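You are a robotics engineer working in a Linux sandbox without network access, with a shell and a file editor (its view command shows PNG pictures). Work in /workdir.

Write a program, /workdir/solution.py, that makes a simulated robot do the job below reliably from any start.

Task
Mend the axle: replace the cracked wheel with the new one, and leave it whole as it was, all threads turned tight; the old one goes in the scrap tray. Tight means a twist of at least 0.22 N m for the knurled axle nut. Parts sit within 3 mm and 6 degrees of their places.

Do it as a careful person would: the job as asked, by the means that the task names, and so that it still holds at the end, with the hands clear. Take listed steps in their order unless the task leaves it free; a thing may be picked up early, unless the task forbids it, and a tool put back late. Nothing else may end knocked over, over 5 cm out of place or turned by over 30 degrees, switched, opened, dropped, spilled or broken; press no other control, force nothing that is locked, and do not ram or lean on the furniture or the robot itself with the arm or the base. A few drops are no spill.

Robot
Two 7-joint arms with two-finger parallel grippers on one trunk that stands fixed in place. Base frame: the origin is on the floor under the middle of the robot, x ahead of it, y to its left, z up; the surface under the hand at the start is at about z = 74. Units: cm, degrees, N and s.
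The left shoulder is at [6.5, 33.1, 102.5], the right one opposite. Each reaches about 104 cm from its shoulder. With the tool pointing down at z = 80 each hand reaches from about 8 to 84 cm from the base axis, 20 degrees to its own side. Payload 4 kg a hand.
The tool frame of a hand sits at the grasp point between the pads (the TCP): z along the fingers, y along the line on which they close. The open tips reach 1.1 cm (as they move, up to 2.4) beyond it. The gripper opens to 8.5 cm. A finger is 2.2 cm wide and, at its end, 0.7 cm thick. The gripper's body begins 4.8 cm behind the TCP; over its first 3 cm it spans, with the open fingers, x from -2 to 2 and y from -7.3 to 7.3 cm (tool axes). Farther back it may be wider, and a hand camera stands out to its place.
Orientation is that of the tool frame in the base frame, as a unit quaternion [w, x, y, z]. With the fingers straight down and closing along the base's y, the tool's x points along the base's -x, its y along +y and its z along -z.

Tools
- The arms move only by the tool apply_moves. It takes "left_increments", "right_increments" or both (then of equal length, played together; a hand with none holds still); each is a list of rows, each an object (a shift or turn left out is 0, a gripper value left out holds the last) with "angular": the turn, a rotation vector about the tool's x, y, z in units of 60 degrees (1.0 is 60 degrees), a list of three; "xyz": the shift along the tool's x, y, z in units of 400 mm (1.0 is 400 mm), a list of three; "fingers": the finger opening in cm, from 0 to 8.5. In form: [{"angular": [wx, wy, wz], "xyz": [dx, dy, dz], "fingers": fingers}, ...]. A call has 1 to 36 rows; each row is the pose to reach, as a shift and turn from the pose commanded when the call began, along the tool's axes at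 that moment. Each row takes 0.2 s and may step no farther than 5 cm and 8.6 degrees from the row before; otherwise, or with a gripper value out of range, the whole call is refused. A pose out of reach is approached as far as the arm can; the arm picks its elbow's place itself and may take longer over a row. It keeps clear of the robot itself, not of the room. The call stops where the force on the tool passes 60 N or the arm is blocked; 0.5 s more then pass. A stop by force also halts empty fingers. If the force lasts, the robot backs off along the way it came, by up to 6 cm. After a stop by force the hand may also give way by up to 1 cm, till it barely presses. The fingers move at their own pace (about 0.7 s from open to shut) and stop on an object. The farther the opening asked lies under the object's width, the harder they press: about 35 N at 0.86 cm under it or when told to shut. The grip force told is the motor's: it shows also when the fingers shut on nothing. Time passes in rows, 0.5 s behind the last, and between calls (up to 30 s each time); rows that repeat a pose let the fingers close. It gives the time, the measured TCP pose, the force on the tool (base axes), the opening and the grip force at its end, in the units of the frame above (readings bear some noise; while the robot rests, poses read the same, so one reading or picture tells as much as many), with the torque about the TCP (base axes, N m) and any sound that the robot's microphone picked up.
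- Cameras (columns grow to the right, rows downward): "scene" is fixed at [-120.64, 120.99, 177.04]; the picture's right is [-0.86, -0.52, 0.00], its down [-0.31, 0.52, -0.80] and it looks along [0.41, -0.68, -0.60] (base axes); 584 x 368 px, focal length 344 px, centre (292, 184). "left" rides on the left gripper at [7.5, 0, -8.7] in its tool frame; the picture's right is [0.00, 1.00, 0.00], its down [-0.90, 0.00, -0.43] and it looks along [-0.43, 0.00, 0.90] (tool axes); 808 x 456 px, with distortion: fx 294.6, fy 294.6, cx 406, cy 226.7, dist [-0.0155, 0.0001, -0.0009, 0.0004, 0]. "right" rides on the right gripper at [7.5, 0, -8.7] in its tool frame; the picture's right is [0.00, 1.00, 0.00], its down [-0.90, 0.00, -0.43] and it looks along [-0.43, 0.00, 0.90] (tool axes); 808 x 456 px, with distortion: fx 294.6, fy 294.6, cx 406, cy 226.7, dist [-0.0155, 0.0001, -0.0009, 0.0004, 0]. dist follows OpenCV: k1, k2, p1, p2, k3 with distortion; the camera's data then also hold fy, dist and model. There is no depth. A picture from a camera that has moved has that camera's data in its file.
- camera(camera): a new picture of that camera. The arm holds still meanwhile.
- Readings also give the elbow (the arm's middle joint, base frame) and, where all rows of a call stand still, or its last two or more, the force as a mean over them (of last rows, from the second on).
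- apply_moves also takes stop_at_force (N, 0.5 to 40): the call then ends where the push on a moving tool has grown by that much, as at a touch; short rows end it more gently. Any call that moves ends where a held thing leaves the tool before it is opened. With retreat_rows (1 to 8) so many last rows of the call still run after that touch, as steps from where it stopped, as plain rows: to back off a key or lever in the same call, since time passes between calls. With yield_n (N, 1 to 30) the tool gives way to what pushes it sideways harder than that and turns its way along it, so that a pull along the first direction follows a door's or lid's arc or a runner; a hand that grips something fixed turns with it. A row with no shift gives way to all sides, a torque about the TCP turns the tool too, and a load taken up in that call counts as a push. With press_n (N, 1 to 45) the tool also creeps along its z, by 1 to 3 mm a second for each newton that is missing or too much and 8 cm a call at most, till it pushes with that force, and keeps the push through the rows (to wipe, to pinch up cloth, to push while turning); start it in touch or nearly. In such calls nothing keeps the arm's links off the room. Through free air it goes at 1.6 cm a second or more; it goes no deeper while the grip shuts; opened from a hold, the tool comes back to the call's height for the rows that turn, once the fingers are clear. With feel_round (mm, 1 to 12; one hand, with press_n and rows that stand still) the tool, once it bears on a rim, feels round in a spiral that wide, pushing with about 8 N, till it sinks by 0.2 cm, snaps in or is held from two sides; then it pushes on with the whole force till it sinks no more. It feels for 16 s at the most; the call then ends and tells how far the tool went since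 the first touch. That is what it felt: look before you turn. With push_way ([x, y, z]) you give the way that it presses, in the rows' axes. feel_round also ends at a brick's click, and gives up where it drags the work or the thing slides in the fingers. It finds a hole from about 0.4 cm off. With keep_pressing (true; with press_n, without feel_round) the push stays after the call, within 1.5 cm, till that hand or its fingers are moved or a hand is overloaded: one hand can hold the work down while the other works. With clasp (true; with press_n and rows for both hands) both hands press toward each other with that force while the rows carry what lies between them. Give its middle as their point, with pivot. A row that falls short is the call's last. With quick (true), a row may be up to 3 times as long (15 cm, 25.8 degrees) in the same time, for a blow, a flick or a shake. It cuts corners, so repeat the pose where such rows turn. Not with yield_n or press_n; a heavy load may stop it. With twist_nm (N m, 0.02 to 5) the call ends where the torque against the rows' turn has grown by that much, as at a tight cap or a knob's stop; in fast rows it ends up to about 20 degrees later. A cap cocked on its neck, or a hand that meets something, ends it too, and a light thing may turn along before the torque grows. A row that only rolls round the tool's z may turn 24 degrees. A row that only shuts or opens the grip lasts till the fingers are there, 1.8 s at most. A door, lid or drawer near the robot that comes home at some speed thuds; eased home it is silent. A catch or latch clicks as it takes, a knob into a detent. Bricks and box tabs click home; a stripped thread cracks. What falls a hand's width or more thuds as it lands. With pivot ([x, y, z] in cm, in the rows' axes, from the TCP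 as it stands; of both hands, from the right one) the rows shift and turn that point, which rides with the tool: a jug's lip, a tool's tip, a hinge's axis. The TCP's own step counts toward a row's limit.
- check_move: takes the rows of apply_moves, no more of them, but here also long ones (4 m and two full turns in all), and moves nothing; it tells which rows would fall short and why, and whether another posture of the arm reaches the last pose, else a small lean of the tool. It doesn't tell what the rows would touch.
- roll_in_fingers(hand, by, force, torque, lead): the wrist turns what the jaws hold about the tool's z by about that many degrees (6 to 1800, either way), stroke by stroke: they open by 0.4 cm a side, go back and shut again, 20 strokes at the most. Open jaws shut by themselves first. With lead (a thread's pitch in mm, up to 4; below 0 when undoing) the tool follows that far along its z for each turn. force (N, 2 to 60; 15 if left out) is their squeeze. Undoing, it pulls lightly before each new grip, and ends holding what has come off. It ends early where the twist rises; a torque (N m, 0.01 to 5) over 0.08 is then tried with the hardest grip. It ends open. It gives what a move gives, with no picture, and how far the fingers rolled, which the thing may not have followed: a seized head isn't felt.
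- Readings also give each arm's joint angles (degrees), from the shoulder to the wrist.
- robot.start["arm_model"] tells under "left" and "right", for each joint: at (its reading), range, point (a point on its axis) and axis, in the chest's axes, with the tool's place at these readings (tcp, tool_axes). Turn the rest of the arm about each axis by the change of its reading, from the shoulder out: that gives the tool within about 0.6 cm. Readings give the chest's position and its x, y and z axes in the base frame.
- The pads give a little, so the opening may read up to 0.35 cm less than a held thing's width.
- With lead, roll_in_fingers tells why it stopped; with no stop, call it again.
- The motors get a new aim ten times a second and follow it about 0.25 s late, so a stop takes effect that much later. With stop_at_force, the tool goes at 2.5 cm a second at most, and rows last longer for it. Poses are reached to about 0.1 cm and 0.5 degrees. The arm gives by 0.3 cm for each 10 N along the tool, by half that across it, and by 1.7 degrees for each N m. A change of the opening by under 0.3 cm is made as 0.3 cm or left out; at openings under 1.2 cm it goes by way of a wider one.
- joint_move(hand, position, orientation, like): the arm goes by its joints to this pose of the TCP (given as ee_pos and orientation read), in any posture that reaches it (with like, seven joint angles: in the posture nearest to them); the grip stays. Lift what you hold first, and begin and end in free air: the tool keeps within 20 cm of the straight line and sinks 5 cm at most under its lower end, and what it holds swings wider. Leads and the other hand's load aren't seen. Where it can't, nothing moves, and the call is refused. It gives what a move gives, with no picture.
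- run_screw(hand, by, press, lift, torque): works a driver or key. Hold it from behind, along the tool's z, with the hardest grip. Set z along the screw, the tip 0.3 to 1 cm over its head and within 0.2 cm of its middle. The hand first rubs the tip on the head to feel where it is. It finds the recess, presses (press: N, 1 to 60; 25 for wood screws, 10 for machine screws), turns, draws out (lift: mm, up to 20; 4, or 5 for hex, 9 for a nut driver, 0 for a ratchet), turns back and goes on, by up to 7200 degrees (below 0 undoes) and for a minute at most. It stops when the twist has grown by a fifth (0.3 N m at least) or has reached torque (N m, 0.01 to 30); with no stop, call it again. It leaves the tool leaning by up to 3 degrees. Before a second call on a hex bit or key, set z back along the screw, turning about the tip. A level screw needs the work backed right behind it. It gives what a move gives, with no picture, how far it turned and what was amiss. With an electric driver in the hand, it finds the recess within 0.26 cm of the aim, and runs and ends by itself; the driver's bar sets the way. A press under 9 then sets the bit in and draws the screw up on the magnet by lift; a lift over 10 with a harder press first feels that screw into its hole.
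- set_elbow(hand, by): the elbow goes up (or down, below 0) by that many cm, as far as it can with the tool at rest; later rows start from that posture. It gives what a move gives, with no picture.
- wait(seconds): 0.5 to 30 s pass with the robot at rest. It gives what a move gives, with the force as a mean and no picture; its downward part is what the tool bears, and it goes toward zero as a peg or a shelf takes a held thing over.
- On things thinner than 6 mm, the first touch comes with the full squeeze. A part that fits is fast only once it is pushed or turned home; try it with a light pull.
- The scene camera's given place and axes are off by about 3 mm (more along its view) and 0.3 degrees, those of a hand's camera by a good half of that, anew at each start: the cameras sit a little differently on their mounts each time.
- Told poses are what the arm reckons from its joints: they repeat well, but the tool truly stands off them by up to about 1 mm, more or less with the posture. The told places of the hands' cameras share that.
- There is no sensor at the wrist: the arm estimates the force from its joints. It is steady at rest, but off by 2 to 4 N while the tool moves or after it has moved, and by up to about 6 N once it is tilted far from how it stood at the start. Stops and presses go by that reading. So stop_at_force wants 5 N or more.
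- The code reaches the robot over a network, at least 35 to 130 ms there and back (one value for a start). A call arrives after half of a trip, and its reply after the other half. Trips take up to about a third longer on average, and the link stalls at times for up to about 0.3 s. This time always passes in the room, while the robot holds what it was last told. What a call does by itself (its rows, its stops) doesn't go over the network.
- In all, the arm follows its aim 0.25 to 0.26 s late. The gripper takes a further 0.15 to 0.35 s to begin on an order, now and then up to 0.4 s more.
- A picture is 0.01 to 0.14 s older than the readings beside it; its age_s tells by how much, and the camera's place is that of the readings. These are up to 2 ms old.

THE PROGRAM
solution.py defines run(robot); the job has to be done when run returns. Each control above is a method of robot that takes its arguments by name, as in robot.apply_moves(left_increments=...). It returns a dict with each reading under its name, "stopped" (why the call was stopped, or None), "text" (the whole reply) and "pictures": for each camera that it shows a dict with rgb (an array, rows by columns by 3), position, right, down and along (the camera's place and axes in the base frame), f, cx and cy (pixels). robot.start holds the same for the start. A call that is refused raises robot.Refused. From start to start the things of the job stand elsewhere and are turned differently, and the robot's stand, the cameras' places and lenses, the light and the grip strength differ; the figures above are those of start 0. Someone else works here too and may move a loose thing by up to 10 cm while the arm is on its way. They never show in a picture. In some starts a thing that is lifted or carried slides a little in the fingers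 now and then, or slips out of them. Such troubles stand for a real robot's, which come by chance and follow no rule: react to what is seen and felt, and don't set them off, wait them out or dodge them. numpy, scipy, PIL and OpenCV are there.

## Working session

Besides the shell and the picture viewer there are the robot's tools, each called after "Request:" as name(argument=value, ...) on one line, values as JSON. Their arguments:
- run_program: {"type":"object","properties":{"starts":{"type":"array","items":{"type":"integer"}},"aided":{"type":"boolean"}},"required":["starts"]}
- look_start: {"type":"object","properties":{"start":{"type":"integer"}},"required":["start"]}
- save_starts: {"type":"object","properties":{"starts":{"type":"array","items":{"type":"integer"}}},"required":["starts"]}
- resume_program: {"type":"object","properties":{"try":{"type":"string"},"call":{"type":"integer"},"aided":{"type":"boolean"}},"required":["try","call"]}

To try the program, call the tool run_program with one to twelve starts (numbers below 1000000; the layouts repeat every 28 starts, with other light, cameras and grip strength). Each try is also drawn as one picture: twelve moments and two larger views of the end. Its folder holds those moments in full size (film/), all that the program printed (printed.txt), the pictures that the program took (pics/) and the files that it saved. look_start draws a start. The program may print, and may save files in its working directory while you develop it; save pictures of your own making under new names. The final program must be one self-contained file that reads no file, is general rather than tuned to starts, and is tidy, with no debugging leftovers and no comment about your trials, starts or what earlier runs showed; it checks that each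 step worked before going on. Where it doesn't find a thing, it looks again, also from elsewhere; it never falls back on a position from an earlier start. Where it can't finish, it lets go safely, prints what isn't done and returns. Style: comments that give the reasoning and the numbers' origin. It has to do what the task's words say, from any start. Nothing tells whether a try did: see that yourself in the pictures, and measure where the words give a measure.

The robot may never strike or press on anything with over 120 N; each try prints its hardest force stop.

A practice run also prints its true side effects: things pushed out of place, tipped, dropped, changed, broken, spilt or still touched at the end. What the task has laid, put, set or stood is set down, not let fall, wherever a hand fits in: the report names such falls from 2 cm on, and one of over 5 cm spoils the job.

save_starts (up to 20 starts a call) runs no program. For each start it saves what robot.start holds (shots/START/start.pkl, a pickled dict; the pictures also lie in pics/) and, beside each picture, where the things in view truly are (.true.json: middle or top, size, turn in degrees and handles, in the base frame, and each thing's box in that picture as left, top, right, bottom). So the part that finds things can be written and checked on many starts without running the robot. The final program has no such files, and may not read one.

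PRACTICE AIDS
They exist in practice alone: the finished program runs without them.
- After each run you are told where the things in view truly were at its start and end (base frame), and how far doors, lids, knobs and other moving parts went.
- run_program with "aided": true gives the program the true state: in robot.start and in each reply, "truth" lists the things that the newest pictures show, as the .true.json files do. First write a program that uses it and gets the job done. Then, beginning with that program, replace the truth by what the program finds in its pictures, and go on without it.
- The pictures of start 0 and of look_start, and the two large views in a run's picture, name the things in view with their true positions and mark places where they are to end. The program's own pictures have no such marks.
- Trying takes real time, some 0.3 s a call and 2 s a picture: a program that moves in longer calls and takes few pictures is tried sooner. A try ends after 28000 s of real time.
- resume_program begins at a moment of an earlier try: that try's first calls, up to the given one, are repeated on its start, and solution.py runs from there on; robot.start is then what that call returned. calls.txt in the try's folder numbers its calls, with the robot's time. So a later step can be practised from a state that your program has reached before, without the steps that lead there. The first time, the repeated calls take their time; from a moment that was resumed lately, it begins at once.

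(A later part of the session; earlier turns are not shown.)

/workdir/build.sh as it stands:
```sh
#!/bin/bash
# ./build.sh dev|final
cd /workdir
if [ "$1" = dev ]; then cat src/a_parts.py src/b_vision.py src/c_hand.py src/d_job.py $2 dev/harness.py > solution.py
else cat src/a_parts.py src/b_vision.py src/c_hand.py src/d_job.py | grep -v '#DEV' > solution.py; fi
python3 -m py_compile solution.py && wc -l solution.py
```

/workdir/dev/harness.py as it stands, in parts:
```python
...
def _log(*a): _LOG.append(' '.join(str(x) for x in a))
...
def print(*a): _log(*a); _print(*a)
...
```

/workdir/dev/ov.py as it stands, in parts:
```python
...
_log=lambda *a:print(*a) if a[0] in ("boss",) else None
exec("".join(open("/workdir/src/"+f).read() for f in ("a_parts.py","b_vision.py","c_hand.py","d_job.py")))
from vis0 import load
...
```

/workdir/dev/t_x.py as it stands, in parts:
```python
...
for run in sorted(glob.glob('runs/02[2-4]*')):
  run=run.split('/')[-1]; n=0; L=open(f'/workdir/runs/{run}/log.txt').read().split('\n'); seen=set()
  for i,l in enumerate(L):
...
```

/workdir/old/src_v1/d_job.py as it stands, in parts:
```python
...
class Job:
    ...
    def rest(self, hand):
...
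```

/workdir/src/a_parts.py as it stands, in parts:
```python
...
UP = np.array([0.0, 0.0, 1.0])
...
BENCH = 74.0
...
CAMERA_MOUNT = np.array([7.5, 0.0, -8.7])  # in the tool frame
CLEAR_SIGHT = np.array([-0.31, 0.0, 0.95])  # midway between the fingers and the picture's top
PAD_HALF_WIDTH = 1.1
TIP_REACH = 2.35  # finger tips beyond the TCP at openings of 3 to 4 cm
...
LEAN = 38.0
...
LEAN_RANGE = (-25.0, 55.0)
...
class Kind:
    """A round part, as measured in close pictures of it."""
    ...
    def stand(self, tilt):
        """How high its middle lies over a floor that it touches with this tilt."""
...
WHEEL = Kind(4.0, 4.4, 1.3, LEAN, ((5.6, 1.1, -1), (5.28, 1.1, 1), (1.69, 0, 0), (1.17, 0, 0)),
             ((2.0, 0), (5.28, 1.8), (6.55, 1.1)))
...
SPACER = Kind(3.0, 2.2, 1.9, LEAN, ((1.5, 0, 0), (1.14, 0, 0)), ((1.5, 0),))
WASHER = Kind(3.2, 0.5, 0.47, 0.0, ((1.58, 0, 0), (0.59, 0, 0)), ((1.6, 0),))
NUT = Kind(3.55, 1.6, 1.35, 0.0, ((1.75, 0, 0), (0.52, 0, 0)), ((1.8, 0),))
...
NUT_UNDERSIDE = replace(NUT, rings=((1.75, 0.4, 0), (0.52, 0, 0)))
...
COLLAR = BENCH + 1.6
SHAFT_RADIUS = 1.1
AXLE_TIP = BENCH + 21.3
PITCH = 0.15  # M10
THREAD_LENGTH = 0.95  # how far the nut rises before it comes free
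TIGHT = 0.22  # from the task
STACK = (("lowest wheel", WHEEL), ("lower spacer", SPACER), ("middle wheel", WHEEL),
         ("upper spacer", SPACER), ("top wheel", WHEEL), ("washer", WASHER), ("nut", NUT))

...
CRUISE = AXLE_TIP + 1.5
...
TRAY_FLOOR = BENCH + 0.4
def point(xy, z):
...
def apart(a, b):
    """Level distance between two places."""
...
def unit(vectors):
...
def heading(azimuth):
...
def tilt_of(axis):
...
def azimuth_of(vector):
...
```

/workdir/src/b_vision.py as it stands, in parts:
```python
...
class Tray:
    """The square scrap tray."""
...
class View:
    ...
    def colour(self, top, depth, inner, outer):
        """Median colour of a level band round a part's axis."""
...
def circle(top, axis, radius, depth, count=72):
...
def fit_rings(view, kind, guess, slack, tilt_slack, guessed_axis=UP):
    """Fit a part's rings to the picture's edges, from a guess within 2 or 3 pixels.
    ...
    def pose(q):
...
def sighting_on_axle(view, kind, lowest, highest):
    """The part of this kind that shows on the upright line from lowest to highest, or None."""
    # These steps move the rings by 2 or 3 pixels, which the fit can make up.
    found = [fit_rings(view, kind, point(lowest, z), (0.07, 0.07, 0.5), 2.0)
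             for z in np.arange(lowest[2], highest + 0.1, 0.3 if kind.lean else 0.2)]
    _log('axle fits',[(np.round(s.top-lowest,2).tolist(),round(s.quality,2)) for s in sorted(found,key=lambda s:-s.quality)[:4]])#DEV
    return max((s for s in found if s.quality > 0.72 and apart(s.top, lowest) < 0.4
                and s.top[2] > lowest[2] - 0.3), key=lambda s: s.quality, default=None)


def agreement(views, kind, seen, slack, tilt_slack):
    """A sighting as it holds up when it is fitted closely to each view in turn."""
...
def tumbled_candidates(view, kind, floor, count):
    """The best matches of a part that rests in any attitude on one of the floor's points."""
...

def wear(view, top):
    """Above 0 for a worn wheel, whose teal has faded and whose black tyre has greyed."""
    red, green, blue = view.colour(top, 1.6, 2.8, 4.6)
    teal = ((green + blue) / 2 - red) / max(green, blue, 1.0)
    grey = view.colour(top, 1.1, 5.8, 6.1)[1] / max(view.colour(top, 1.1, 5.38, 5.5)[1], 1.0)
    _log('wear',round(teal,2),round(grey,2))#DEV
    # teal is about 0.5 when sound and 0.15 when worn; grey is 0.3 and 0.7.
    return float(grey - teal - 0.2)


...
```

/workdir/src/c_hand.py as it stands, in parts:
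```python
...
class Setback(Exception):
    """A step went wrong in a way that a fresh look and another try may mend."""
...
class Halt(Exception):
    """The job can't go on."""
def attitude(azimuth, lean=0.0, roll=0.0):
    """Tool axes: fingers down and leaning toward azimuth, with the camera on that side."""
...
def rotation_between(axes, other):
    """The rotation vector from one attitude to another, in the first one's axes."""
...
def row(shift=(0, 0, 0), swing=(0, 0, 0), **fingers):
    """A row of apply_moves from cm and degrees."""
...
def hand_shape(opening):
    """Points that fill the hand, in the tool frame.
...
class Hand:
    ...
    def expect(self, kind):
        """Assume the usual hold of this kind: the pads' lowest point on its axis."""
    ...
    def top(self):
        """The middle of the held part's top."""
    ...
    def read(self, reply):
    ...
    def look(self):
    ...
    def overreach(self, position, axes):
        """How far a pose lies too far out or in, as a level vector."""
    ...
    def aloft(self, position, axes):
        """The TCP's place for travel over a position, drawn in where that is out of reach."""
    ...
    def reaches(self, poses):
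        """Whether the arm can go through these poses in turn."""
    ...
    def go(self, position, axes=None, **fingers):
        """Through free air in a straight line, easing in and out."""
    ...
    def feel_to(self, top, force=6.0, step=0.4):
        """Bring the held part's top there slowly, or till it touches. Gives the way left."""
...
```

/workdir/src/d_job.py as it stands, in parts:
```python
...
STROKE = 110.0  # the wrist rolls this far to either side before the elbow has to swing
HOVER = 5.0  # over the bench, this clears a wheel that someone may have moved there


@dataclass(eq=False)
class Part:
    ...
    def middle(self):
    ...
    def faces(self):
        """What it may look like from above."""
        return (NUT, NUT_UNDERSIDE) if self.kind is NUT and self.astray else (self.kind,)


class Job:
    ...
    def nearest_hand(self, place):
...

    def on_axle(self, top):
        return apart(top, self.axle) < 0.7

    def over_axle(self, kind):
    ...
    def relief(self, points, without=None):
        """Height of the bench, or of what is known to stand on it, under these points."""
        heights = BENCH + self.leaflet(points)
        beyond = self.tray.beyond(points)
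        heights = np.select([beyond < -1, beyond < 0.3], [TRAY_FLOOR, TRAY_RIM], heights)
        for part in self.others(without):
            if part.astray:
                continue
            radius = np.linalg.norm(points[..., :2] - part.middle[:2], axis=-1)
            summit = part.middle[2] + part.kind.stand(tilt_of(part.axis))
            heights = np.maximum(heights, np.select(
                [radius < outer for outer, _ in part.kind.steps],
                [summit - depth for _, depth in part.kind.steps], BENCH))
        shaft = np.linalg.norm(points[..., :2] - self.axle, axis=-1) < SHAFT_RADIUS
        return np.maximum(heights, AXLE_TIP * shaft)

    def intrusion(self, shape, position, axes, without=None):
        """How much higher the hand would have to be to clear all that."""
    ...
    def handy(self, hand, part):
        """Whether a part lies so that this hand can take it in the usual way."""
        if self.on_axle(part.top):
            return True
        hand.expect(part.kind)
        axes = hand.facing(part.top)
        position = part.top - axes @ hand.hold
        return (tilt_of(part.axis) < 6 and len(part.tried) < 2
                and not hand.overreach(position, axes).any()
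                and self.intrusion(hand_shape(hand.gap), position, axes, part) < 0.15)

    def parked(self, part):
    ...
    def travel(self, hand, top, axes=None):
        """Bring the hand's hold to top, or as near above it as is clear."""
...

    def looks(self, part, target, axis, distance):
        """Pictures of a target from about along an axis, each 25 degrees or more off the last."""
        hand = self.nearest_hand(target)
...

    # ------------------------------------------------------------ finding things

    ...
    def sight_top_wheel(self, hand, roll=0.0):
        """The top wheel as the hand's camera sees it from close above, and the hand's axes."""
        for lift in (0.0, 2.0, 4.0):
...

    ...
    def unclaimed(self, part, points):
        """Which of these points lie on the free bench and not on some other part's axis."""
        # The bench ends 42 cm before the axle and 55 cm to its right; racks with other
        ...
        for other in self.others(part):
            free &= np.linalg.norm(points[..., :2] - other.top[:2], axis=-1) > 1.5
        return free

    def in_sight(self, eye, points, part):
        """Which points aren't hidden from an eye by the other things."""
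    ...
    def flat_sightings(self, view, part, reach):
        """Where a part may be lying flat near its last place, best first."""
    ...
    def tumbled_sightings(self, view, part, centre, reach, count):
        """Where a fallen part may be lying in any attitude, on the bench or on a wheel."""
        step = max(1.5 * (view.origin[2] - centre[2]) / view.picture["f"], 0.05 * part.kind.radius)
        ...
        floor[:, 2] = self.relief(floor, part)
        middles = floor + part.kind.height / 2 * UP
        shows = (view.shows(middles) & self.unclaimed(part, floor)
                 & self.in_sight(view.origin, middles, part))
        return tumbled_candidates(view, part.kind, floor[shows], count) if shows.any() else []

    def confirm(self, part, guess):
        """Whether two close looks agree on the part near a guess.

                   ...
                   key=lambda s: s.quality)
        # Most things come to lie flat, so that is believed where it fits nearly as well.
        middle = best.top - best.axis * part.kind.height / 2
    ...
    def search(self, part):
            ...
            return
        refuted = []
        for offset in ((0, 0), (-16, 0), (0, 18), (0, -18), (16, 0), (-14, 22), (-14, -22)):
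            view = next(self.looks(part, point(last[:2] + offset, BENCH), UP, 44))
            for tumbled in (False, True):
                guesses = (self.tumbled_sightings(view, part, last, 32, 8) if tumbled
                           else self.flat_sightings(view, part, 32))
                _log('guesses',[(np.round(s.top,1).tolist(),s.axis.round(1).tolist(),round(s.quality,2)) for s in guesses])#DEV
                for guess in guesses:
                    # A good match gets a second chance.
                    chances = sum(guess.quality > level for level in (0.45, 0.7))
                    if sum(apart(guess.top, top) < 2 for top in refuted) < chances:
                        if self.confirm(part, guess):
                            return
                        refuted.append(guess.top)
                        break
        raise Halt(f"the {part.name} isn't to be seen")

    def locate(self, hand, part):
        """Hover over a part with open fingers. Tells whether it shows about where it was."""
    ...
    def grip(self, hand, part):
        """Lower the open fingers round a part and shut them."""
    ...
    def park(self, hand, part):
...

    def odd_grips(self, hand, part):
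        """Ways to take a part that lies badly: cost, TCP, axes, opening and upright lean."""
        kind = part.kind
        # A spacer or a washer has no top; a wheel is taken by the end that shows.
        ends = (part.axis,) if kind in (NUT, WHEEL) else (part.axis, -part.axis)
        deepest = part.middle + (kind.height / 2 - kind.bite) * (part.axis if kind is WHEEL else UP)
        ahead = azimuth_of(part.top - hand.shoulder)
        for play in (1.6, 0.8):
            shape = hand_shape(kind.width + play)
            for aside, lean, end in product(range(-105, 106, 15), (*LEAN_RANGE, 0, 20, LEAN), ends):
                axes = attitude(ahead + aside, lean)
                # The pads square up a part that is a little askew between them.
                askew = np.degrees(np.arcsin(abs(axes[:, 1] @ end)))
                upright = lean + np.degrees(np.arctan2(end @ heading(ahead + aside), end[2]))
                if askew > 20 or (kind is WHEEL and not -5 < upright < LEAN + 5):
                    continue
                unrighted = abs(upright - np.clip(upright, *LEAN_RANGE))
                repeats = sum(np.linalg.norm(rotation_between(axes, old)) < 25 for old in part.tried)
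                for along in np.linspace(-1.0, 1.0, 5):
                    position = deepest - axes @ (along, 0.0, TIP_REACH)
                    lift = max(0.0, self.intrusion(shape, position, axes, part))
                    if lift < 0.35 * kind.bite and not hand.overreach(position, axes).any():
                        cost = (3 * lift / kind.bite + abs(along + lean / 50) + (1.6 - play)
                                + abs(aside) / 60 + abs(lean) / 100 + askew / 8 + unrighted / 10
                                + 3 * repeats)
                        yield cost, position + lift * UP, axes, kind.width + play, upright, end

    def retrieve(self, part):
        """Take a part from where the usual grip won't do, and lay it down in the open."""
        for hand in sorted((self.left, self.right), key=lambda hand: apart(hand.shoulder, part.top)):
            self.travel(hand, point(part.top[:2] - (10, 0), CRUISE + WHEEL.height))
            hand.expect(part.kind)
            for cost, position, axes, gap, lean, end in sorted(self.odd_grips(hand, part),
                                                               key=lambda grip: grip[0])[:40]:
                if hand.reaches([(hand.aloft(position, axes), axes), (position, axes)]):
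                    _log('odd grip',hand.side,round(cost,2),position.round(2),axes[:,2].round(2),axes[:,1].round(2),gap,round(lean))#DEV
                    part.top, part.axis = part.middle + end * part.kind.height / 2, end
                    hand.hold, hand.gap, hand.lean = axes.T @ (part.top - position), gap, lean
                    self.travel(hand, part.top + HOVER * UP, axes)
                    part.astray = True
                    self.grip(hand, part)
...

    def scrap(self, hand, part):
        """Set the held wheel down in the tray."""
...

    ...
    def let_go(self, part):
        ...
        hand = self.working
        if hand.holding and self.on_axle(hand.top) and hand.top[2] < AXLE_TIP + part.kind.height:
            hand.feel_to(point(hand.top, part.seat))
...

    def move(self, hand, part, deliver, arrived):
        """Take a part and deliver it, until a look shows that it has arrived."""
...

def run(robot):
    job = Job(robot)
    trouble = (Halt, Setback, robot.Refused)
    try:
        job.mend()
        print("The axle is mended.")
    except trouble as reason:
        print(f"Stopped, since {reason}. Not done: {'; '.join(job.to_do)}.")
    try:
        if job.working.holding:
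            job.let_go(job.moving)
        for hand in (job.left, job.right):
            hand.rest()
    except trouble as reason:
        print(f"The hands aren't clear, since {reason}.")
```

View /workdir/dev/a.png

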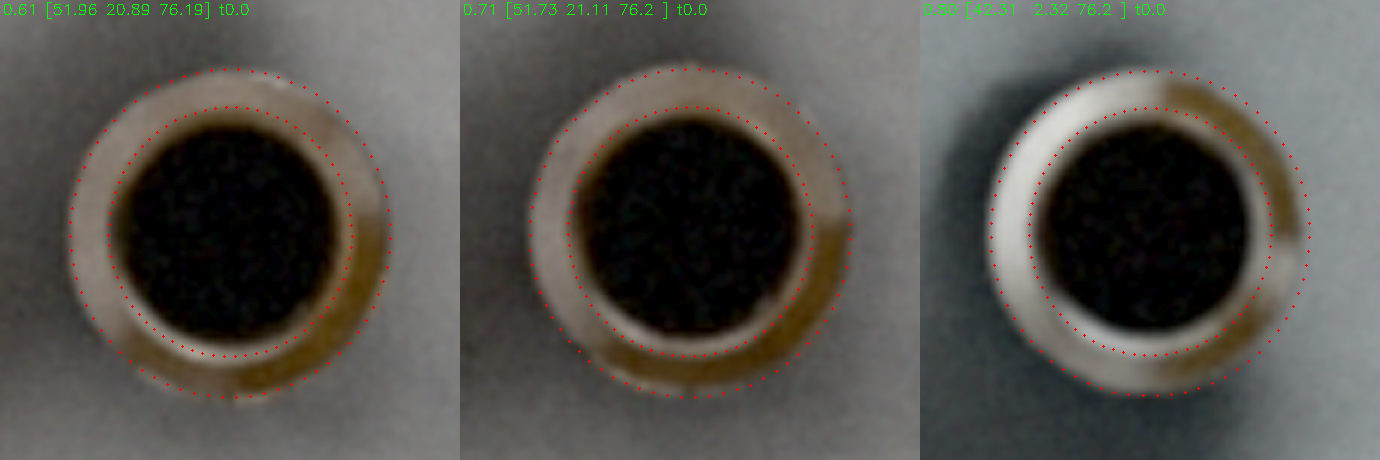

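```bash
cd /workdir; cp -r src old/src_v2; cat > dev/sub.py <<'E'
def sub(f,a,b):
    f='/workdir/src/'+f; s=open(f).read(); assert s.count(a)==1,(f,a[:60],s.count(a)); open(f,'w').write(s.replace(a,b))
def between(f,a,b,new):
    f='/workdir/src/'+f; s=open(f).read(); i=s.index(a); j=s.index(b,i); open(f,'w').write(s[:i]+new+s[j:])
E
python3 - <<'E'
import sys; sys.path.insert(0,'/workdir/dev')
from sub import *
sub('a_parts.py','''WASHER = Kind(''','''# From straight above, the dark floor of its bore shows better than the bore's mouth.
SPACER_BORE = replace(SPACER, rings=((1.5, 0, 0), (1.14, 2.2, 0)))
WASHER = Kind(''')
sub('a_parts.py','''SHAFT_RADIUS = 1.1
''','''SHAFT_RADIUS = 1.1
SHAFT_TOP = BENCH + 19.2
THREAD_RADIUS = 0.5
''')
sub('b_vision.py','''def wear(view, top):''','''def shows_brass(view, top):
    red, _, blue = view.colour(top, 0.0, 0.8, 1.4)
    # The share is 0.45 or more for the washer, and under 0.2 for steel in any light.
    return red - blue > 0.32 * red


def wear(view, top):''')
sub('b_vision.py','''    return max((s for s in found if s.quality > 0.72 and apart(s.top, lowest) < 0.4
                and s.top[2] > lowest[2] - 0.3), key=lambda s: s.quality, default=None)''',
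'''    # The bare hub and the thread draw nearly the same rings as the washer.
    return max((s for s in found if s.quality > 0.72 and apart(s.top, lowest) < 0.4
                and s.top[2] > lowest[2] - 0.3 and (kind is not WASHER or shows_brass(view, s.top))),
               key=lambda s: s.quality, default=None)''')
f='d_job.py'
sub(f,'''        return (NUT, NUT_UNDERSIDE) if self.kind is NUT and self.astray else (self.kind,)''',
'''        if self.kind is SPACER:
            return SPACER, SPACER_BORE
        return (NUT, NUT_UNDERSIDE) if self.kind is NUT and self.astray else (self.kind,)''')
sub(f,'''    def on_axle(self, top):
        return apart(top, self.axle) < 0.7
''','''    def on_axle(self, part):
        return apart(part.top, self.axle) < 0.1 and tilt_of(part.axis) < 6
''')
s=open('/workdir/src/'+f).read()
s=s.replace('self.on_axle(part.top)','self.on_axle(part)').replace('self.on_axle(hand.top) and','apart(hand.top, self.axle) < 0.7 and')
open('/workdir/src/'+f,'w').write(s)
sub(f,'''        shaft = np.linalg.norm(points[..., :2] - self.axle, axis=-1) < SHAFT_RADIUS
        return np.maximum(heights, AXLE_TIP * shaft)''','''        radius = np.linalg.norm(points[..., :2] - self.axle, axis=-1)
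        return np.maximum(heights, np.select([radius < THREAD_RADIUS + 0.3, radius < SHAFT_RADIUS],
                                             [AXLE_TIP, SHAFT_TOP]))''')
sub(f,'''        return (tilt_of(part.axis) < 6 and len(part.tried) < 2
''','''        return (tilt_of(part.axis) < 6 and part.top[2] < TRAY_FLOOR + part.kind.height + 0.6
                and len(part.tried) < 2
''')
between(f,'    def looks(self','    # ------------------------------------------------------------ finding things','''    def look_at(self, part, target, side, depth, unlike=None):
        """A picture of a target from as near to one side as the arm can get.

        With unlike, the eye is 25 degrees or more off that of this other view.
        """
        hand = self.nearest_hand(target)
        hand.expect(WHEEL)
        shape, poses = hand_shape(hand.gap), []
        # The picture is so wide that a target near its border is seen 42 degrees from aside.
        for lean, aside, border in product((0, 20, LEAN, LEAN_RANGE[1]), (-60, -25, 25, 60),
                                           np.linspace(-0.9, 0.9, 5)):
            axes = attitude(azimuth_of(target - hand.shoulder) + aside, lean)
            eye = target - depth * axes @ (CLEAR_SIGHT + (0, border, 0))
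            position, back = eye - axes @ CAMERA_MOUNT, unit(eye - target)
            beyond = hand.overreach(position, axes)
            useless = (not self.in_sight(eye, target, part)
                       or (unlike is not None and back @ unit(unlike.origin - target) > 0.9))
            cost = ((lean + abs(aside)) / 300 - 3 * back @ unit(side) + np.linalg.norm(beyond)
                    + 5 * useless + max(0.0, self.intrusion(shape, position - 3 * UP, axes, part)))
            poses.append((cost, position - beyond, axes))
        _, position, axes = min(poses, key=lambda pose: pose[0])
        if hand.wound:
            hand.rest()
        # Any place near the one aimed at does for a picture.
        with suppress(Setback):
            self.travel(hand, position + axes @ hand.hold, axes)
        return hand.look()

''')
sub(f,'''        """Which of these points lie on the free bench and not on some other part's axis."""''','''        """Which of these points lie over the bench, and not on another part or its hub."""''')
sub(f,'''            free &= np.linalg.norm(points[..., :2] - other.top[:2], axis=-1) > 1.5
''','''            offsets = points - other.top
            free &= ((np.linalg.norm(offsets[..., :2], axis=-1) > other.kind.width / 2 + 0.5)
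                     | (offsets[..., 2] > 4))
''')
sub(f,'''        """Where a fallen part may be lying in any attitude, on the bench or on a wheel."""''','''        """Where a fallen part may be in any attitude: on the bench, a wheel or the axle's tip."""''')
sub(f,'''        middles = floor + part.kind.height / 2 * UP
        shows = (view.shows(middles) & self.unclaimed(part, floor)
                 & self.in_sight(view.origin, middles, part))
        return tumbled_candidates(view, part.kind, floor[shows], count) if shows.any() else []
''','''        hung = floor[np.linalg.norm(floor[:, :2] - self.axle, axis=1) < 0.3 * part.kind.radius + 0.3]
        floor = floor[self.unclaimed(part, floor)
                      & self.in_sight(view.origin, floor + part.kind.height / 2 * UP, part)]
        if part.kind.lean:
            # A wide bore can hang askew on the thread, with the part's edge at any height.
            floor = np.vstack([floor] + [hung * (1, 1, 0) + z * UP for z in
                                         np.arange(SHAFT_TOP - part.kind.radius / 2, AXLE_TIP, 0.6)])
        floor = floor[view.shows(floor + part.kind.height / 2 * UP)]
        return tumbled_candidates(view, part.kind, floor, count) if len(floor) else []
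''')
between(f,'    def confirm(self','        # Most things come to lie flat','''    def confirm(self, part, guess, side):
        """Whether two close looks, the first from this side, agree on the part near a guess.

        One picture wouldn't do, since it shows a ring the same at either of two tilts.
        """
        depth = 20 + 2 * part.kind.radius
        first, found = self.look_at(part, guess, side, depth), []
        for near, kind in product(self.tumbled_sightings(first, part, guess, 3, 6), part.faces):
            seen = fit_rings(first, kind, near.top, (2.0, 2.0, 0.4), 10.0, near.axis)
            # Seen nearly edge-on, rings fit any straight edge.
            if seen.quality > 0.65 and seen.axis @ unit(first.origin - seen.top) > 0.5:
                found.append((kind, seen))
        _log('confirm',guess.round(1),side.round(2),'eye',unit(first.origin-guess).round(2),'->',[(np.round(s.top,2).tolist(),s.axis.round(2).tolist(),round(s.quality,2)) for _,s in sorted(found,key=lambda s:-s[1].quality)[:3]])#DEV
        if not found:
            return False
        _, best = max(found, key=lambda pair: pair[1].quality)
        views = (self.look_at(part, best.top, best.axis, depth, unlike=first), first)
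        best = max((agreement(views, kind, seen, 0.3, 3.0) for kind, seen in found),
                   key=lambda s: s.quality)
''')
between(f,'        refuted = []','        raise Halt(f"the {part.name} isn\'t to be seen")','''        refuted = []
        for offset in ((0, 0), (-16, 0), (0, 18), (0, -18), (16, 0), (-14, 22), (-14, -22)):
            view = self.look_at(part, point(last[:2] + offset, BENCH), UP, 44)
            for tumbled in (False, True):
                guesses = (self.tumbled_sightings(view, part, last, 32, 8) if tumbled
                           else self.flat_sightings(view, part, 32))
                _log('guesses',[(np.round(s.top,1).tolist(),s.axis.round(1).tolist(),round(s.quality,2)) for s in guesses])#DEV
                for guess in guesses:
                    # A good match gets a second chance.
                    chances = sum(guess.quality > level for level in (0.3, 0.7))
                    if sum(apart(guess.top, top) < 2 for top in refuted) < chances:
                        # A part on its side shows its rings to at least one of two oblique looks.
                        sides = (guess.axis, heading(135) + UP, heading(-135) + UP)
                        if any(self.confirm(part, guess.top, side) for side in sides):
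                            return
                        refuted.append(guess.top)
                        break
''')
between(f,'    def odd_grips(self','    def scrap(self','''    def odd_grips(self, hand, part):
        """Ways to take a part that lies badly: cost, TCP, axes, opening, upright lean and end."""
        kind = part.kind
        # A spacer or a washer has no top; a wheel is taken by the end that shows.
        ends = (part.axis,) if kind in (NUT, WHEEL) else (part.axis, -part.axis)
        deepest = part.middle + (kind.height / 2 - kind.bite) * (part.axis if kind is WHEEL else UP)
        # The pads' corners ride over a flat washer, and a wheel's rim is in the hand's way.
        least, most = ((-5, LEAN + 5) if kind is WHEEL else
                       (-8, 8) if kind is WASHER and tilt_of(part.axis) < 40 else (-360, 360))
        for play, aside, end in product((1.6, 0.8), range(-105, 106, 15), ends):
            shape = hand_shape(kind.width + play)
            azimuth = azimuth_of(part.top - hand.shoulder) + aside
            # The pads square up a part that is a little askew between them.
            askew = np.degrees(np.arcsin(abs(heading(azimuth + 90) @ end)))
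            slope = np.degrees(np.arctan2(end @ heading(azimuth), end[2]))
            for lean in (*LEAN_RANGE, 0, 20, LEAN, np.clip(-slope, *LEAN_RANGE)):
                axes, upright = attitude(azimuth, lean), lean + slope
                if askew > 20 or not least < upright < most:
                    continue
                unrighted = abs(upright - np.clip(upright, *LEAN_RANGE))
                repeats = sum(np.linalg.norm(rotation_between(axes, old)) < 25 for old in part.tried)
                for along in np.linspace(-1.0, 1.0, 5):
                    position = deepest - axes @ (along, 0.0, TIP_REACH)
                    lift = max(0.0, self.intrusion(shape, position, axes, part))
                    if lift < 0.45 * kind.bite and not hand.overreach(position, axes).any():
                        cost = (3 * lift / kind.bite + abs(along + upright / 50) + (1.6 - play)
                                + abs(aside) / 60 + abs(lean) / 100 + askew / 8 + unrighted / 10
                                + 3 * repeats)
                        yield cost, position + lift * UP, axes, kind.width + play, upright, end

    def drags(self, hand, part):
        """Ways to pull a part into the open with the finger tips: cost, TCP, axes and way."""
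        shape, summit = hand_shape(DRAG_GAP), part.middle[2] + part.kind.stand(tilt_of(part.axis))

        def clutter(way):
            ground = [circle(part.middle + share * way, UP, radius, 0.0)
                      for share in (0.4, 1.0) for radius in (1.5, 4.0, 8.0)]
            return self.relief(np.array(ground), part).mean() + 0.03 * way[0]

        way = min((DRAG_LENGTH * heading(azimuth) for azimuth in range(0, 360, 15)), key=clutter)
        # A flat part follows best when it is pulled by its leading side.
        touch = point(part.middle + unit(way) * 0.9 * (tilt_of(part.axis) < 30), summit)
        for aside, lean in product(range(-105, 106, 15), (0, 20, LEAN, LEAN_RANGE[1])):
            axes = attitude(azimuth_of(part.top - hand.shoulder) + aside, lean)
            position = touch - axes @ (-PAD_HALF_WIDTH * (lean > 0), 0.0, TIP_REACH)
            if all(self.intrusion(shape, position + share * way, axes, part) < 0.1
                   and not hand.overreach(position + share * way, axes).any() for share in (0, 0.5, 1)):
                yield lean / 50 + abs(aside) / 60 - unit(way) @ axes[:, 2], position, axes, way

    def drag(self, hand, part, position, axes, way):
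        hand.gap, hand.hold = DRAG_GAP, np.zeros(3)
        self.travel(hand, position + HOVER * UP, axes)
        part.astray = True
        if hand.feel_to(position - 0.2 * UP) > 0.8:
            raise Setback("something is in the fingers' way")
        # 8 N is just clear of the force reading's error.
        hand.play([row(axes.T @ way * k / 24) for k in range(1, 25)],
                  press_n=8, push_way=list(axes.T @ -UP))
        part.top = part.top + way
        hand.go(hand.position + HOVER * UP)

    def lay_out(self, hand, part, position, axes, gap, lean, end):
        """Take a part with an odd grip, and lay it down in the open."""
        part.top, part.axis = part.middle + end * part.kind.height / 2, end
        hand.hold, hand.gap, hand.lean = axes.T @ (part.top - position), gap, lean
        self.travel(hand, part.top + HOVER * UP, axes)
        part.astray = True
        self.grip(hand, part)
        if hand.feel_to(hand.top + HOVER * UP, 15.0, 0.5) > 1.0:
            raise Setback("it is caught under something")
        self.park(hand, part)

    def retrieve(self, part):
        """Bring a part from where the usual grip won't do to a better place."""
        hands = sorted((self.left, self.right), key=lambda hand: apart(hand.shoulder, part.top))
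        means = [(self.odd_grips, self.lay_out)]
        if part.middle[2] < BENCH + part.kind.radius + 0.5:
            means.insert(len(part.tried) < 3, (self.drags, self.drag))
        for (plans, carry_out), hand in product(means, hands):
            hand.expect(part.kind)
            for cost, position, axes, *more in sorted(plans(hand, part), key=lambda p: p[0])[:40]:
                waiting = point(part.top[:2] - (10, 0), max(CRUISE, part.top[2] + 2) + HOVER)
                self.travel(hand, waiting)
                if hand.reaches([(hand.aloft(position, axes), axes), (position, axes)]):
                    _log(carry_out.__name__,hand.side,round(cost,2),position.round(2),axes[:,2].round(2),axes[:,1].round(2),more)#DEV
                    carry_out(hand, part, position, axes, *more)
                    hand.rest()
                    return
        raise Halt(f"neither hand can get at the {part.name}")

''')
sub(f,'''HOVER = 5.0  # over the bench, this clears a wheel that someone may have moved there
''','''HOVER = 5.0  # over the bench, this clears a wheel that someone may have moved there
DRAG_GAP = 1.2  # the finger tips then bear on either side of the washer's hole
DRAG_LENGTH = 7.0  # from the stack's foot to where an upright hand clears the wheels
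''')
E
cat > dev/mkstate.py <<'E'
"""mkstate.py run 'part name' x y z : a dev program that resumes the search for that part."""
import sys,re,numpy as np
run,name=sys.argv[1:3]; last=[float(a) for a in sys.argv[3:6]]
L=open(f'/workdir/runs/{run}/log.txt').read().split('\n')
def nums(s): return [float(x) for x in re.findall(r'-?\d+\.?\d*(?:e[-+]\d+)?',s)]
cal=nums([l for l in L if l.startswith('calib')][0].split(']')[0])
trim={l.split()[1]:nums(l) for l in L if l.startswith('trim')}
sv=[l for l in L if l.startswith('survey')][-1]
tray=nums(sv.split('Tray')[1])
T={}
for l in L:
    for k in('nut','washer','spacer','wheel'):
        for a in re.findall(k+r' \[([-\d., ]+)\] t',l):
            p=nums(a)
            if abs(p[1])<45 and np.hypot(p[0]-cal[0],p[1]-cal[1])>0.3: T.setdefault(k,[]).append(p)
order=['nut','washer','top wheel','upper spacer']
spare=T['wheel'][0]; parked={}
for n in order[:order.index(name)]:
    k=n.split()[-1]; parked[n]=[p for p in T[k] if k!='wheel' or np.hypot(p[0]-spare[0],p[1]-spare[1])>1][-1][:2]
print(f'''
def run(robot):
    job=Job(robot); job.axle=np.array({cal[:2]}); job.tray=Tray(np.array({tray[:2]}),{tray[2]})
    seats = COLLAR + np.cumsum([kind.height for _, kind in STACK])
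    job.stack=[Part(n,k,s,point(job.axle,s)) for (n,k),s in zip(STACK,seats)]
    job.spare=Part("new wheel",WHEEL,np.nan,point({spare},78.4))
    for h in (job.left,job.right): h.trim=[np.array({trim}[h.side])]*2
    hand=job.nearest_hand(job.axle); hand.trim[0]=np.array({cal[2:]}); job.working=hand
    for p in job.stack:
        if p.name in {parked}: p.top=point({parked}[p.name],BENCH+p.kind.height)
    part=[p for p in job.stack if p.name=={name!r}][0]; part.top=np.array({last}); part.astray=True
    try: job.move(hand,part,job.park,job.parked); print('recovered')
    except Halt as e: print('HALT',e)
''')
E
python3 dev/mkstate.py 024_start118 washer 50 -5 80 > dev/x_resume.py; cat dev/x_resume.py; ./build.sh dev dev/x_resume.py; tail -3 runs/024_start118/calls.txt
```

```text
def run(robot):
    job=Job(robot); job.axle=np.array([59.943, -2.933]); job.tray=Tray(np.array([68.3, -33.9]),80.0)
    seats = COLLAR + np.cumsum([kind.height for _, kind in STACK])
    job.stack=[Part(n,k,s,point(job.axle,s)) for (n,k),s in zip(STACK,seats)]
    job.spare=Part("new wheel",WHEEL,np.nan,point([62.5, 29.1, 76.2],78.4))
    for h in (job.left,job.right): h.trim=[np.array({'left': [-0.15, 0.04, 0.09], 'right': [0.25, -0.06, -0.25]}[h.side])]*2
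    hand=job.nearest_hand(job.axle); hand.trim[0]=np.array([0.14, -0.022, -0.258]); job.working=hand
    for p in job.stack:
        if p.name in {'nut': [44.7, -17.0]}: p.top=point({'nut': [44.7, -17.0]}[p.name],BENCH+p.kind.height)
    part=[p for p in job.stack if p.name=='washer'][0]; part.top=np.array([50.0, -5.0, 80.0]); part.astray=True
    try: job.move(hand,part,job.park,job.parked); print('recovered')
    except Halt as e: print('HALT',e)

1490 solution.py
207 489.4 s apply_moves
208 492.2 s joint_move
209 496.6 s apply_moves
```

Request:
resume_program(try="runs/024_start118", call=209, aided=true)

```text
start 118: the program ran to its end; ended at 728 s after 115 calls; force stops 0; side effects: none; picture: runs/025_start118/film.png
truly, at the start (base frame, cm): wheel middle [60.0, -3.0, 77.8], turned -90.0 degrees; wheel middle [62.5, 29.1, 76.2], turned 174.0 degrees; wheel middle [60.0, -3.0, 91.0], turned -90.0 degrees; knurled axle nut middle [60.0, -3.0, 94.5], turned -90.0 degrees; cracked wheel middle [60.0, -3.0, 84.4], turned -90.0 degrees; scrap tray top [68.5, -34.2, 74.4], turned -99.0 degrees
truly, at the end (base frame, cm): wheel middle [60.0, -3.0, 77.8], turned -90.0 degrees; wheel middle [62.5, 29.1, 76.2], turned 174.0 degrees; wheel middle [60.0, -3.0, 91.0], turned -89.0 degrees; brass axle washer middle [36.1, 10.5, 74.2], turned -36.0 degrees; knurled axle nut middle [44.7, -17.0, 74.8], turned -83.0 degrees; cracked wheel middle [60.0, -3.0, 84.4], turned -89.0 degrees; scrap tray top [68.5, -34.2, 74.4], turned -99.0 degrees; blue clutch puck middle [55.5, 50.3, 75.9], turned -180.0 degrees; red clutch puck middle [55.5, 55.1, 75.9], turned -180.0 degrees; blue clutch puck middle [55.5, 45.5, 75.9], turned -180.0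 degrees; blue clutch puck middle [55.5, 59.9, 75.9], turned -180.0 degrees; red clutch puck middle [55.5, 64.7, 75.9], turned -180.0 degrees; red clutch puck middle [55.5, 69.5, 75.9], turned -180.0 degrees; knurled clutch nut middle [66.0, 58.0, 74.8], turned -90.0 degrees; stepped steel collar middle [66.0, 69.0, 74.9], turned -90.0 degrees
washer: it slipped out of the fingers
washer: it slipped out of the fingers
recovered
calls 115 real 100
```

```bash
cd /workdir; dev/s.sh runs/025_start118 washer 0 200 m | grep -vE 'w [45]\.[0-9]+ g 0\.[0-2]' | cut -c1-230
```

```text
#4 pic  :: axle fits [[0.0 0.02 -0.09] 0.66 [0.02 -0.0 0.25] 0.64 [0.01 -0.02 0.3] 0.6 [-0.02 -0.01 0.51] 0.53]
   on axle washer None
#7 pic washer [52.0, -4.0, 74.2] t0 :: flat washer [[51.98 -3.94 74.5] 1.0 0.0 [68.48 0.31 74.5] 0.73 0.0 [68.72 -0.71 74.5] 0.67 0.0 [68.57 -1.79 74.5] 0.61 0.0]
   guesses [[52.0 -3.9 74.5] [-0.0 0.0 1.0] 1.0]
#10 pic = :: confirm [52. -3.9 74.5] [-0. 0. 1.] eye [-0.03 0. 1. ] -> [[51.99 -4.0 74.86] [0.08 -0.13 0.99] 1.0 [51.99 -3.98 74.88] [0.07 0.15 0.99] 1.0 [51.97 -3
#14 pic = :: agreed [52.07 -4.02 74.85] [-0.13 0.01 0.99] 0.6 level [52.01 -3.95 74.5 ] 0.63
#18 pic = :: confirm [52. -3.9 74.5] [-0.71 0.71 1. ] eye [-0.44 0.56 0.71] -> [[52.01 -4.0 74.48] [-0.0 0.01 1.0] 0.99 [51.89 -3.85 74.68] [0.01 0.0 1.0] 0.98 [51
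#22 pic = :: agreed [51.99 -3.99 74.58] [-0. 0.01 1. ] 0.98 level [52. -4. 74.5] 0.98
   drag right 2.15 [50.53 -5.39 76.75] [ 0.38 0.73 -0.57] [ 0.89 -0.46 0. ] [[-6.76148078 -1.81173332 0. ]]
  #28 t551 r n12  [50.67, -5.47, 100.26] F [2.5, -0.5, 2.8] w 1.24 g 0.1 J [-40, 40, -72, 120, -21, 2, 71]  
  #29 t553 r n7  [50.45, -5.31, 81.67] F [2.1, 0.1, 2.7] w 1.24 g 0.1 J [-31, 70, -60, 126, -8, -23, 83]  
  #30 t556 r n13 {'stop_at_force': 6.0} [50.57, -5.36, 76.77] F [1.6, -0.2, 6.9] w 1.21 g 0.0 J [-30, 78, -57, 125, -2, -26, 84]  
  #31 t562 r n24 {'press_n': 8, 'push_way': [np.float64(-0.8191520442889917), np.float64(0.0), np.float64(0.5735764363510459)]} [44.01, -7.17, 76.75] F [2.8, -0.3, 9.2] w 1.24 g 0.3 J [-32, 
  #32 t563 r n3  [43.8, -7.2, 81.5] F [2.0, -0.8, 3.2] w 1.21 g 0.0 J [-33, 71, -59, 139, -3, -34, 80]  
  #33 t565 r n7  [43.81, -7.27, 100.08] F [2.4, -1.0, 2.1] w 1.24 g 0.0 J [-50, 38, -82, 132, -18, -1, 66]  
  #34 t566 r n3  [43.79, -7.23, 106.13] F [3.0, -1.8, 1.2] w 1.24 g 0.1 J [-60, 29, -91, 125, -25, 11, 66]  
  #35 t571 r n0 {'hand': 'right'} [43.99, -52.0, 108.01] F [0.5, 0.0, 0.8] w 1.24 g 0.0 J [-18, 15, 11, 82, -3, 82, 5]  
#37 pic washer [45.4, -6.0, 74.2] t0 :: flat washer [[45.31 -5.86 74.5] 1.0 0.0 [45.31 -5.86 74.5] 1.0 0.0 [70.56 -0.51 74.5] 0.71 0.0]
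   guesses [[45.3 -5.9 74.5] [0.0 -0.0 1.0] 1.0 [45.3 -5.9 74.5] [-0.0 -0.0 1.0] 1.0]
#40 pic = :: confirm [45.3 -5.9 74.5] [ 0. -0. 1.] eye [-0.02 -0.02 1. ] -> [[45.34 -5.87 74.55] [0.01 0.06 1.0] 1.0 [45.33 -5.87 75.19] [-0.05 0.28 0.96] 1.0 [45.
#44 pic = :: agreed [45.35 -5.9 74.55] [0.01 0.04 1. ] 1.0 level [45.34 -5.91 74.5 ] 1.0
   lay_out right 0.5 [45.34 -5.91 76.38] [-0. -0. -1.] [ 0.91 -0.42 0. ] [4.800000000000001 0.0 [4.32877621e-05 9.78218121e-05 9.99999994e-01]]
  #55 t610 r n1  [45.29, -5.97, 76.39] F [1.9, 0.4, 1.5] w 3.13 g 30.6 J [25, 45, -13, 99, 15, 36, 17]  
  #56 t612 r n11 {'stop_at_force': 15.0} [45.31, -5.9, 81.02] F [-0.1, 0.9, 0.9] w 0.0 g 25.1 J [24, 40, -15, 98, 14, 43, 18] STOP stopped in row 11 (right hand): the held thing left the too
   washer: it slipped out of the fingers
#60 pic = :: flat washer [[45.39 -5.91 74.5] 1.0 0.0 [45.39 -5.91 74.5] 1.0 0.0 [45.39 -5.91 74.5] 1.0 0.0 [70.6 -0.5 74.5] 0.68 0.0]
   guesses [[45.4 -5.9 74.5] [-0.0 -0.0 1.0] 1.0 [45.4 -5.9 74.5] [-0.0 -0.0 1.0] 1.0 [45.4 -5.9 74.5] [-0.0 -0.0 1.0] 1.0]
#62 pic = :: confirm [45.4 -5.9 74.5] [-0. -0. 1.] eye [-0.03 -0. 1. ] -> [[45.37 -5.96 74.89] [-0.1 0.16 0.98] 1.0 [45.37 -5.99 74.85] [-0.06 -0.16 0.99] 1.0 [45.
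#66 pic = :: agreed [45.32 -5.87 74.8 ] [-0.04 -0.08 1. ] 1.0 level [45.37 -5.96 74.5 ] 1.0
   lay_out right 0.5 [45.37 -5.96 76.38] [-0. -0. -1.] [ 0.91 -0.42 0. ] [4.800000000000001 0.0 [-3.97970070e-05 8.08231690e-05 9.99999995e-01]]
  #77 t651 r n1  [45.38, -6.03, 76.46] F [1.4, 1.4, 1.1] w 3.13 g 30.9 J [23, 45, -16, 99, 19, 37, 13]  
  #78 t653 r n11 {'stop_at_force': 15.0} [45.34, -5.96, 81.44] F [-1.0, 0.6, 1.5] w 3.13 g 31.3 J [22, 40, -19, 98, 17, 44, 15]  
  #79 t655 r n7  [45.38, -6.03, 99.23] F [0.2, 0.7, 2.1] w 0.0 g 25.3 J [19, 27, -23, 83, 11, 71, 21] STOP stopped in row 7 (right hand): the held thing left the tool; the commanded pose is 
   washer: it slipped out of the fingers
#83 pic washer [48.3, -6.5, 74.2] t180 :: flat washer [[48.3 -6.36 74.5] 1.0 0.0 [48.3 -6.36 74.5] 1.0 0.0 [70.52 -0.38 74.5] 0.66 0.0]
   guesses [[48.3 -6.4 74.5] [-0.0 0.0 1.0] 1.0 [48.3 -6.4 74.5] [-0.0 0.0 1.0] 1.0]
#86 pic = :: confirm [48.3 -6.4 74.5] [-0. 0. 1.] eye [-0.03 -0. 1. ] -> [[48.29 -6.42 74.87] [-0.11 0.15 0.98] 1.0 [48.29 -6.44 74.84] [-0.1 -0.14 0.99] 1.0 [48.3
#90 pic = :: agreed [48.29 -6.4 74.58] [-0.07 0.08 0.99] 1.0 level [48.3 -6.4 74.5] 1.0
   lay_out left 1.75 [48.06 -6.84 76.38] [-0. -0. -1.] [-0.88 0.48 0. ] [4.800000000000001 0.0 [-2.56710655e-05 7.41037202e-05 9.99999996e-01]]
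  #99 t695 l n1  [48.09, -6.82, 76.41] F [-0.4, -0.8, 0.5] w 3.16 g 31.3 J [28, 57, -29, 76, 30, 54, 54]  
  #100 t698 l n10 {'stop_at_force': 15.0} [48.11, -6.87, 81.44] F [0.8, -1.0, -1.8] w 3.16 g 31.1 J [27, 53, -31, 74, 28, 59, 55]  
  #101 t700 l n7  [48.13, -6.9, 99.21] F [-0.2, -1.0, -1.4] w 3.16 g 31.2 J [28, 43, -34, 58, 23, 83, 61]  
  #102 t703 l n15  [36.3, 4.73, 99.18] F [-0.1, -1.1, -0.8] w 3.16 g 30.9 J [27, 19, -21, 95, 7, 67, -6]  
  #103 t705 l n7  [36.33, 4.8, 81.42] F [0.5, -0.4, 0.3] w 3.16 g 30.3 J [31, 34, -16, 110, 14, 37, -12]  
  #104 t709 l n14 {'stop_at_force': 6.0} [36.36, 4.69, 76.43] F [1.6, -1.1, 1.9] w 3.16 g 30.5 J [33, 40, -14, 112, 18, 29, -16] STOP stopped in row 14 (left hand): the force on the tool cha
#111 pic washer [36.1, 10.5, 74.2] t180 :: flat washer [[36.04 10.47 74.51] 0.95 0.0]
#115 pic = :: flat washer [[36.01 10.44 74.52] 1.0 0.1]
   recovered
```

```bash
cd /workdir; cat > dev/mkresume.sh <<'E'
#!/bin/bash
# lines on stdin: run call "part" x y z
echo "CASES={}" > dev/x_resume.py
while read -r line; do eval set -- $line
 t=$(awk -v n=$2 '$1==n{print $2}' runs/$1/calls.txt)
 python3 dev/mkstate.py $1 "$3" $4 $5 $6 >> dev/x_resume.py; echo "CASES[$t]=run" >> dev/x_resume.py
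done
echo "def run(robot): CASES[min(CASES,key=lambda t:abs(t-robot.start['clock']))](robot)" >> dev/x_resume.py
./build.sh dev dev/x_resume.py; grep '^CASES' dev/x_resume.py
E
chmod +x dev/mkresume.sh; cat > dev/cases.txt <<'E'
024_start104 146 "washer" 50 -5 90
024_start111 236 "top wheel" 55 -8 90
024_start127 444 "upper spacer" 60 -4 90
024_start135 57 "nut" 42 20 80
024_start140 107 "washer" 51.5 18 90
E
dev/mkresume.sh < dev/cases.txt; for a in "104 143 149" "111 231 238" "127 438 447" "135 53 60"; do set -- $a; dev/s.sh runs/024_start$1 xx $2 $3 m | cut -c1-120; done
```

```text
1553 solution.py
CASES={}
CASES[384.8]=run
CASES[563.8]=run
CASES[979.1]=run
CASES[194.3]=run
CASES[289.7]=run
  #143 t380 r n2  [59.89, -3.04, 99.15] F [0.4, -1.2, -1.4] w 3.16 g 31.1 J [25, 43, -9, 51, 6, 82, -3]  
  #144 t382 r n6  [47.44, -5.07, 99.14] F [-0.2, -1.5, -0.7] w 5.85 g 0.0 J [27, 27, -10, 82, 5, 68, -9]  
   DROP washer path [47.5 -5. 97.3]
  #145 t383 r n1  [47.4, -5.07, 99.14] F [0.0, -0.1, 0.0] w 0.0 g 24.8 J [27, 27, -10, 82, 5, 68, -9]  
   washer: it slipped out of the fingers
  #146 t385 r n1  [47.4, -5.07, 99.13] F [0.0, -0.1, 0.0] w 4.79 g 0.0 J [27, 27, -10, 82, 5, 68, -9]  
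  #147 t386 r n2  [47.46, -5.04, 100.17] F [-0.6, -0.9, -1.1] w 4.79 g 0.0 J [27, 26, -10, 80, 5, 70, -9]  
  #148 t388 r n9  [45.1, -10.01, 107.17] F [-0.9, -0.9, -0.5] w 5.59 g 0.1 J [4, 10, -20, 94, -10, 61, 44]  
#149 pic  :: flat washer [[70.25 0.27 74.5] 0.7 0.0 [70.15 1.3 74.5] 0.64 0.0 [70.69 1.46 74.5] 0.61 0.0 [70.13 -0.75 74
   guesses []
   guesses [[55.5 -3.8 93.0] [-0.8 -0.3 0.5] 0.76 [55.8 -3.7 92.3] [0.3 0.0 1.0] 0.73 [55.9 -3.5 92.3] [-0.1 -0.2 1.0] 0
  #231 t556 l n9  [41.27, -7.87, 102.44] F [0.5, 1.2, -3.0] w 3.91 g 31.5 J [35, 16, -30, 107, 52, 35, -70]  
  #232 t558 l n8  [59.43, 2.26, 102.34] F [-0.2, 0.8, -2.8] w 3.91 g 31.6 J [21, 24, -23, 94, 48, 38, -63]  
  #233 t559 l n2  [59.41, 2.13, 102.44] F [0.6, 1.0, -3.5] w 3.91 g 31.7 J [26, 23, -18, 98, 57, 34, -73]  
  #234 t561 l n6  [54.33, -8.31, 102.39] F [0.6, 1.8, 0.5] w 6.6 g 0.1 J [41, 28, -18, 89, 58, 46, -82]  
   DROP top wheel path [ 55. -8.4 101.2]
  #235 t562 l n1  [54.35, -8.3, 102.47] F [-1.3, 1.2, 1.0] w 0.0 g 25.3 J [41, 28, -18, 90, 58, 45, -82]  
   top wheel: it slipped out of the fingers
  #236 t564 l n1  [54.36, -8.3, 102.39] F [-1.2, 1.3, 0.9] w 5.61 g 0.2 J [41, 28, -18, 90, 58, 45, -82]  
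  #237 t565 l n5  [59.44, 2.16, 102.44] F [1.1, 0.0, -0.2] w 5.61 g 0.1 J [21, 25, -23, 93, 48, 38, -63]  
#238 pic  :: axle fits [[0.03 -0.01 4.77] 0.32 [0.03 -0.0 5.0] 0.3 [0.03 -0.01 4.6] 0.29 [-0.02 -0.01 3.02] 0.28]
   on axle top wheel None
  #438 t970 r n1  [51.35, 20.74, 76.84] F [0.3, -0.8, 3.4] w 2.92 g 34.5 J [68, 55, 19, 89, 46, 4, -76]  
  #439 t972 r n9  [51.37, 20.7, 99.71] F [0.4, -2.1, 0.9] w 2.92 g 33.8 J [51, 35, -9, 78, 38, 37, -52]  
  #440 t974 r n9  [59.5, -3.14, 99.68] F [0.8, -1.7, 2.5] w 2.92 g 33.4 J [37, 24, 0, 98, 37, 28, -56]  
  #441 t975 r n2  [59.68, -3.92, 99.49] F [0.3, -2.2, 2.6] w 2.92 g 33.8 J [43, 23, 7, 103, 48, 21, -68]  
  #442 t976 r n1  [59.71, -3.96, 99.51] F [0.5, -0.7, 3.9] w 4.62 g 0.0 J [43, 23, 7, 103, 48, 21, -68]  heard: thud 
   DROP upper spacer tip [60.3 -3.9 98.9]
  #443 t978 r n1  [59.71, -3.96, 99.51] F [0.4, -0.8, 3.9] w 0.0 g 27.5 J [43, 23, 7, 103, 48, 21, -68]  
   upper spacer: it slipped out of the fingers
  #444 t979 r n1  [59.71, -3.96, 99.51] F [0.4, -0.9, 3.9] w 4.59 g 0.0 J [43, 23, 7, 103, 48, 21, -68]  
  #445 t980 r n2  [59.7, -3.97, 100.16] F [0.6, -1.7, 2.1] w 4.59 g 0.1 J [42, 22, 6, 103, 47, 22, -67]  
  #446 t982 r n4  [51.49, -7.39, 99.6] F [0.8, -2.0, 1.8] w 4.59 g 0.1 J [43, 13, 4, 114, 44, 24, -66]  
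#447 pic  :: axle fits [[-0.01 -0.0 2.02] 0.55 [0.0 0.0 1.89] 0.54 [0.0 -0.02 1.28] 0.51 [0.01 -0.02 3.18] 0.5]
   on axle upper spacer None
  #53 t187 l n21  [60.07, 2.12, 99.36] F [-1.3, -0.7, -0.8] w 3.59 g 43.6 J [30, 47, 3, 44, -2, 88, 1]  
  #54 t189 l n9  [41.89, 20.22, 99.5] F [1.2, -1.6, 0.9] w 3.59 g 43.6 J [24, 8, 5, 107, -1, 57, 2]  
  #55 t192 l n8  [42.06, 20.08, 85.43] F [-0.9, -0.7, 2.2] w 6.14 g 0.0 J [22, 22, 4, 120, -3, 30, 4]  heard: thud 
   DROP nut vert [42.2 20. 84.4]
  #56 t193 l n1  [42.03, 20.09, 85.44] F [-0.6, -0.9, 1.3] w 0.0 g 35.4 J [22, 22, 4, 120, -3, 30, 4]  
   nut: it slipped out of the fingers
  #57 t194 l n1  [42.03, 20.09, 85.44] F [-0.6, -0.8, 1.4] w 5.14 g 0.0 J [22, 22, 4, 120, -3, 30, 4]  
  #58 t196 l n6  [41.9, 20.13, 100.19] F [-1.9, -0.8, -0.4] w 5.14 g 0.0 J [23, 8, 4, 106, 0, 58, 1]  
  #59 t198 l n7  [38.68, 24.24, 107.14] F [-1.6, 0.3, 0.7] w 5.62 g 0.1 J [14, -6, 11, 111, -14, 62, 52]  
#60 pic  :: flat nut [[62.4 25.92 75.6] 0.59 0.0 [62.83 26.87 75.6] 0.56 0.0 [62.9 26.87 75.6] 0.62 0.0 [63.25 26.28 75.
   guesses []
   guesses [[60.2 25.4 80.4] [0.3 0.0 1.0] 0.59 [60.1 25.4 80.4] [-0.1 0.2 1.0] 0.58 [59.8 25.3 80.7] [-0.3 -0.4 0.9] 0.
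```

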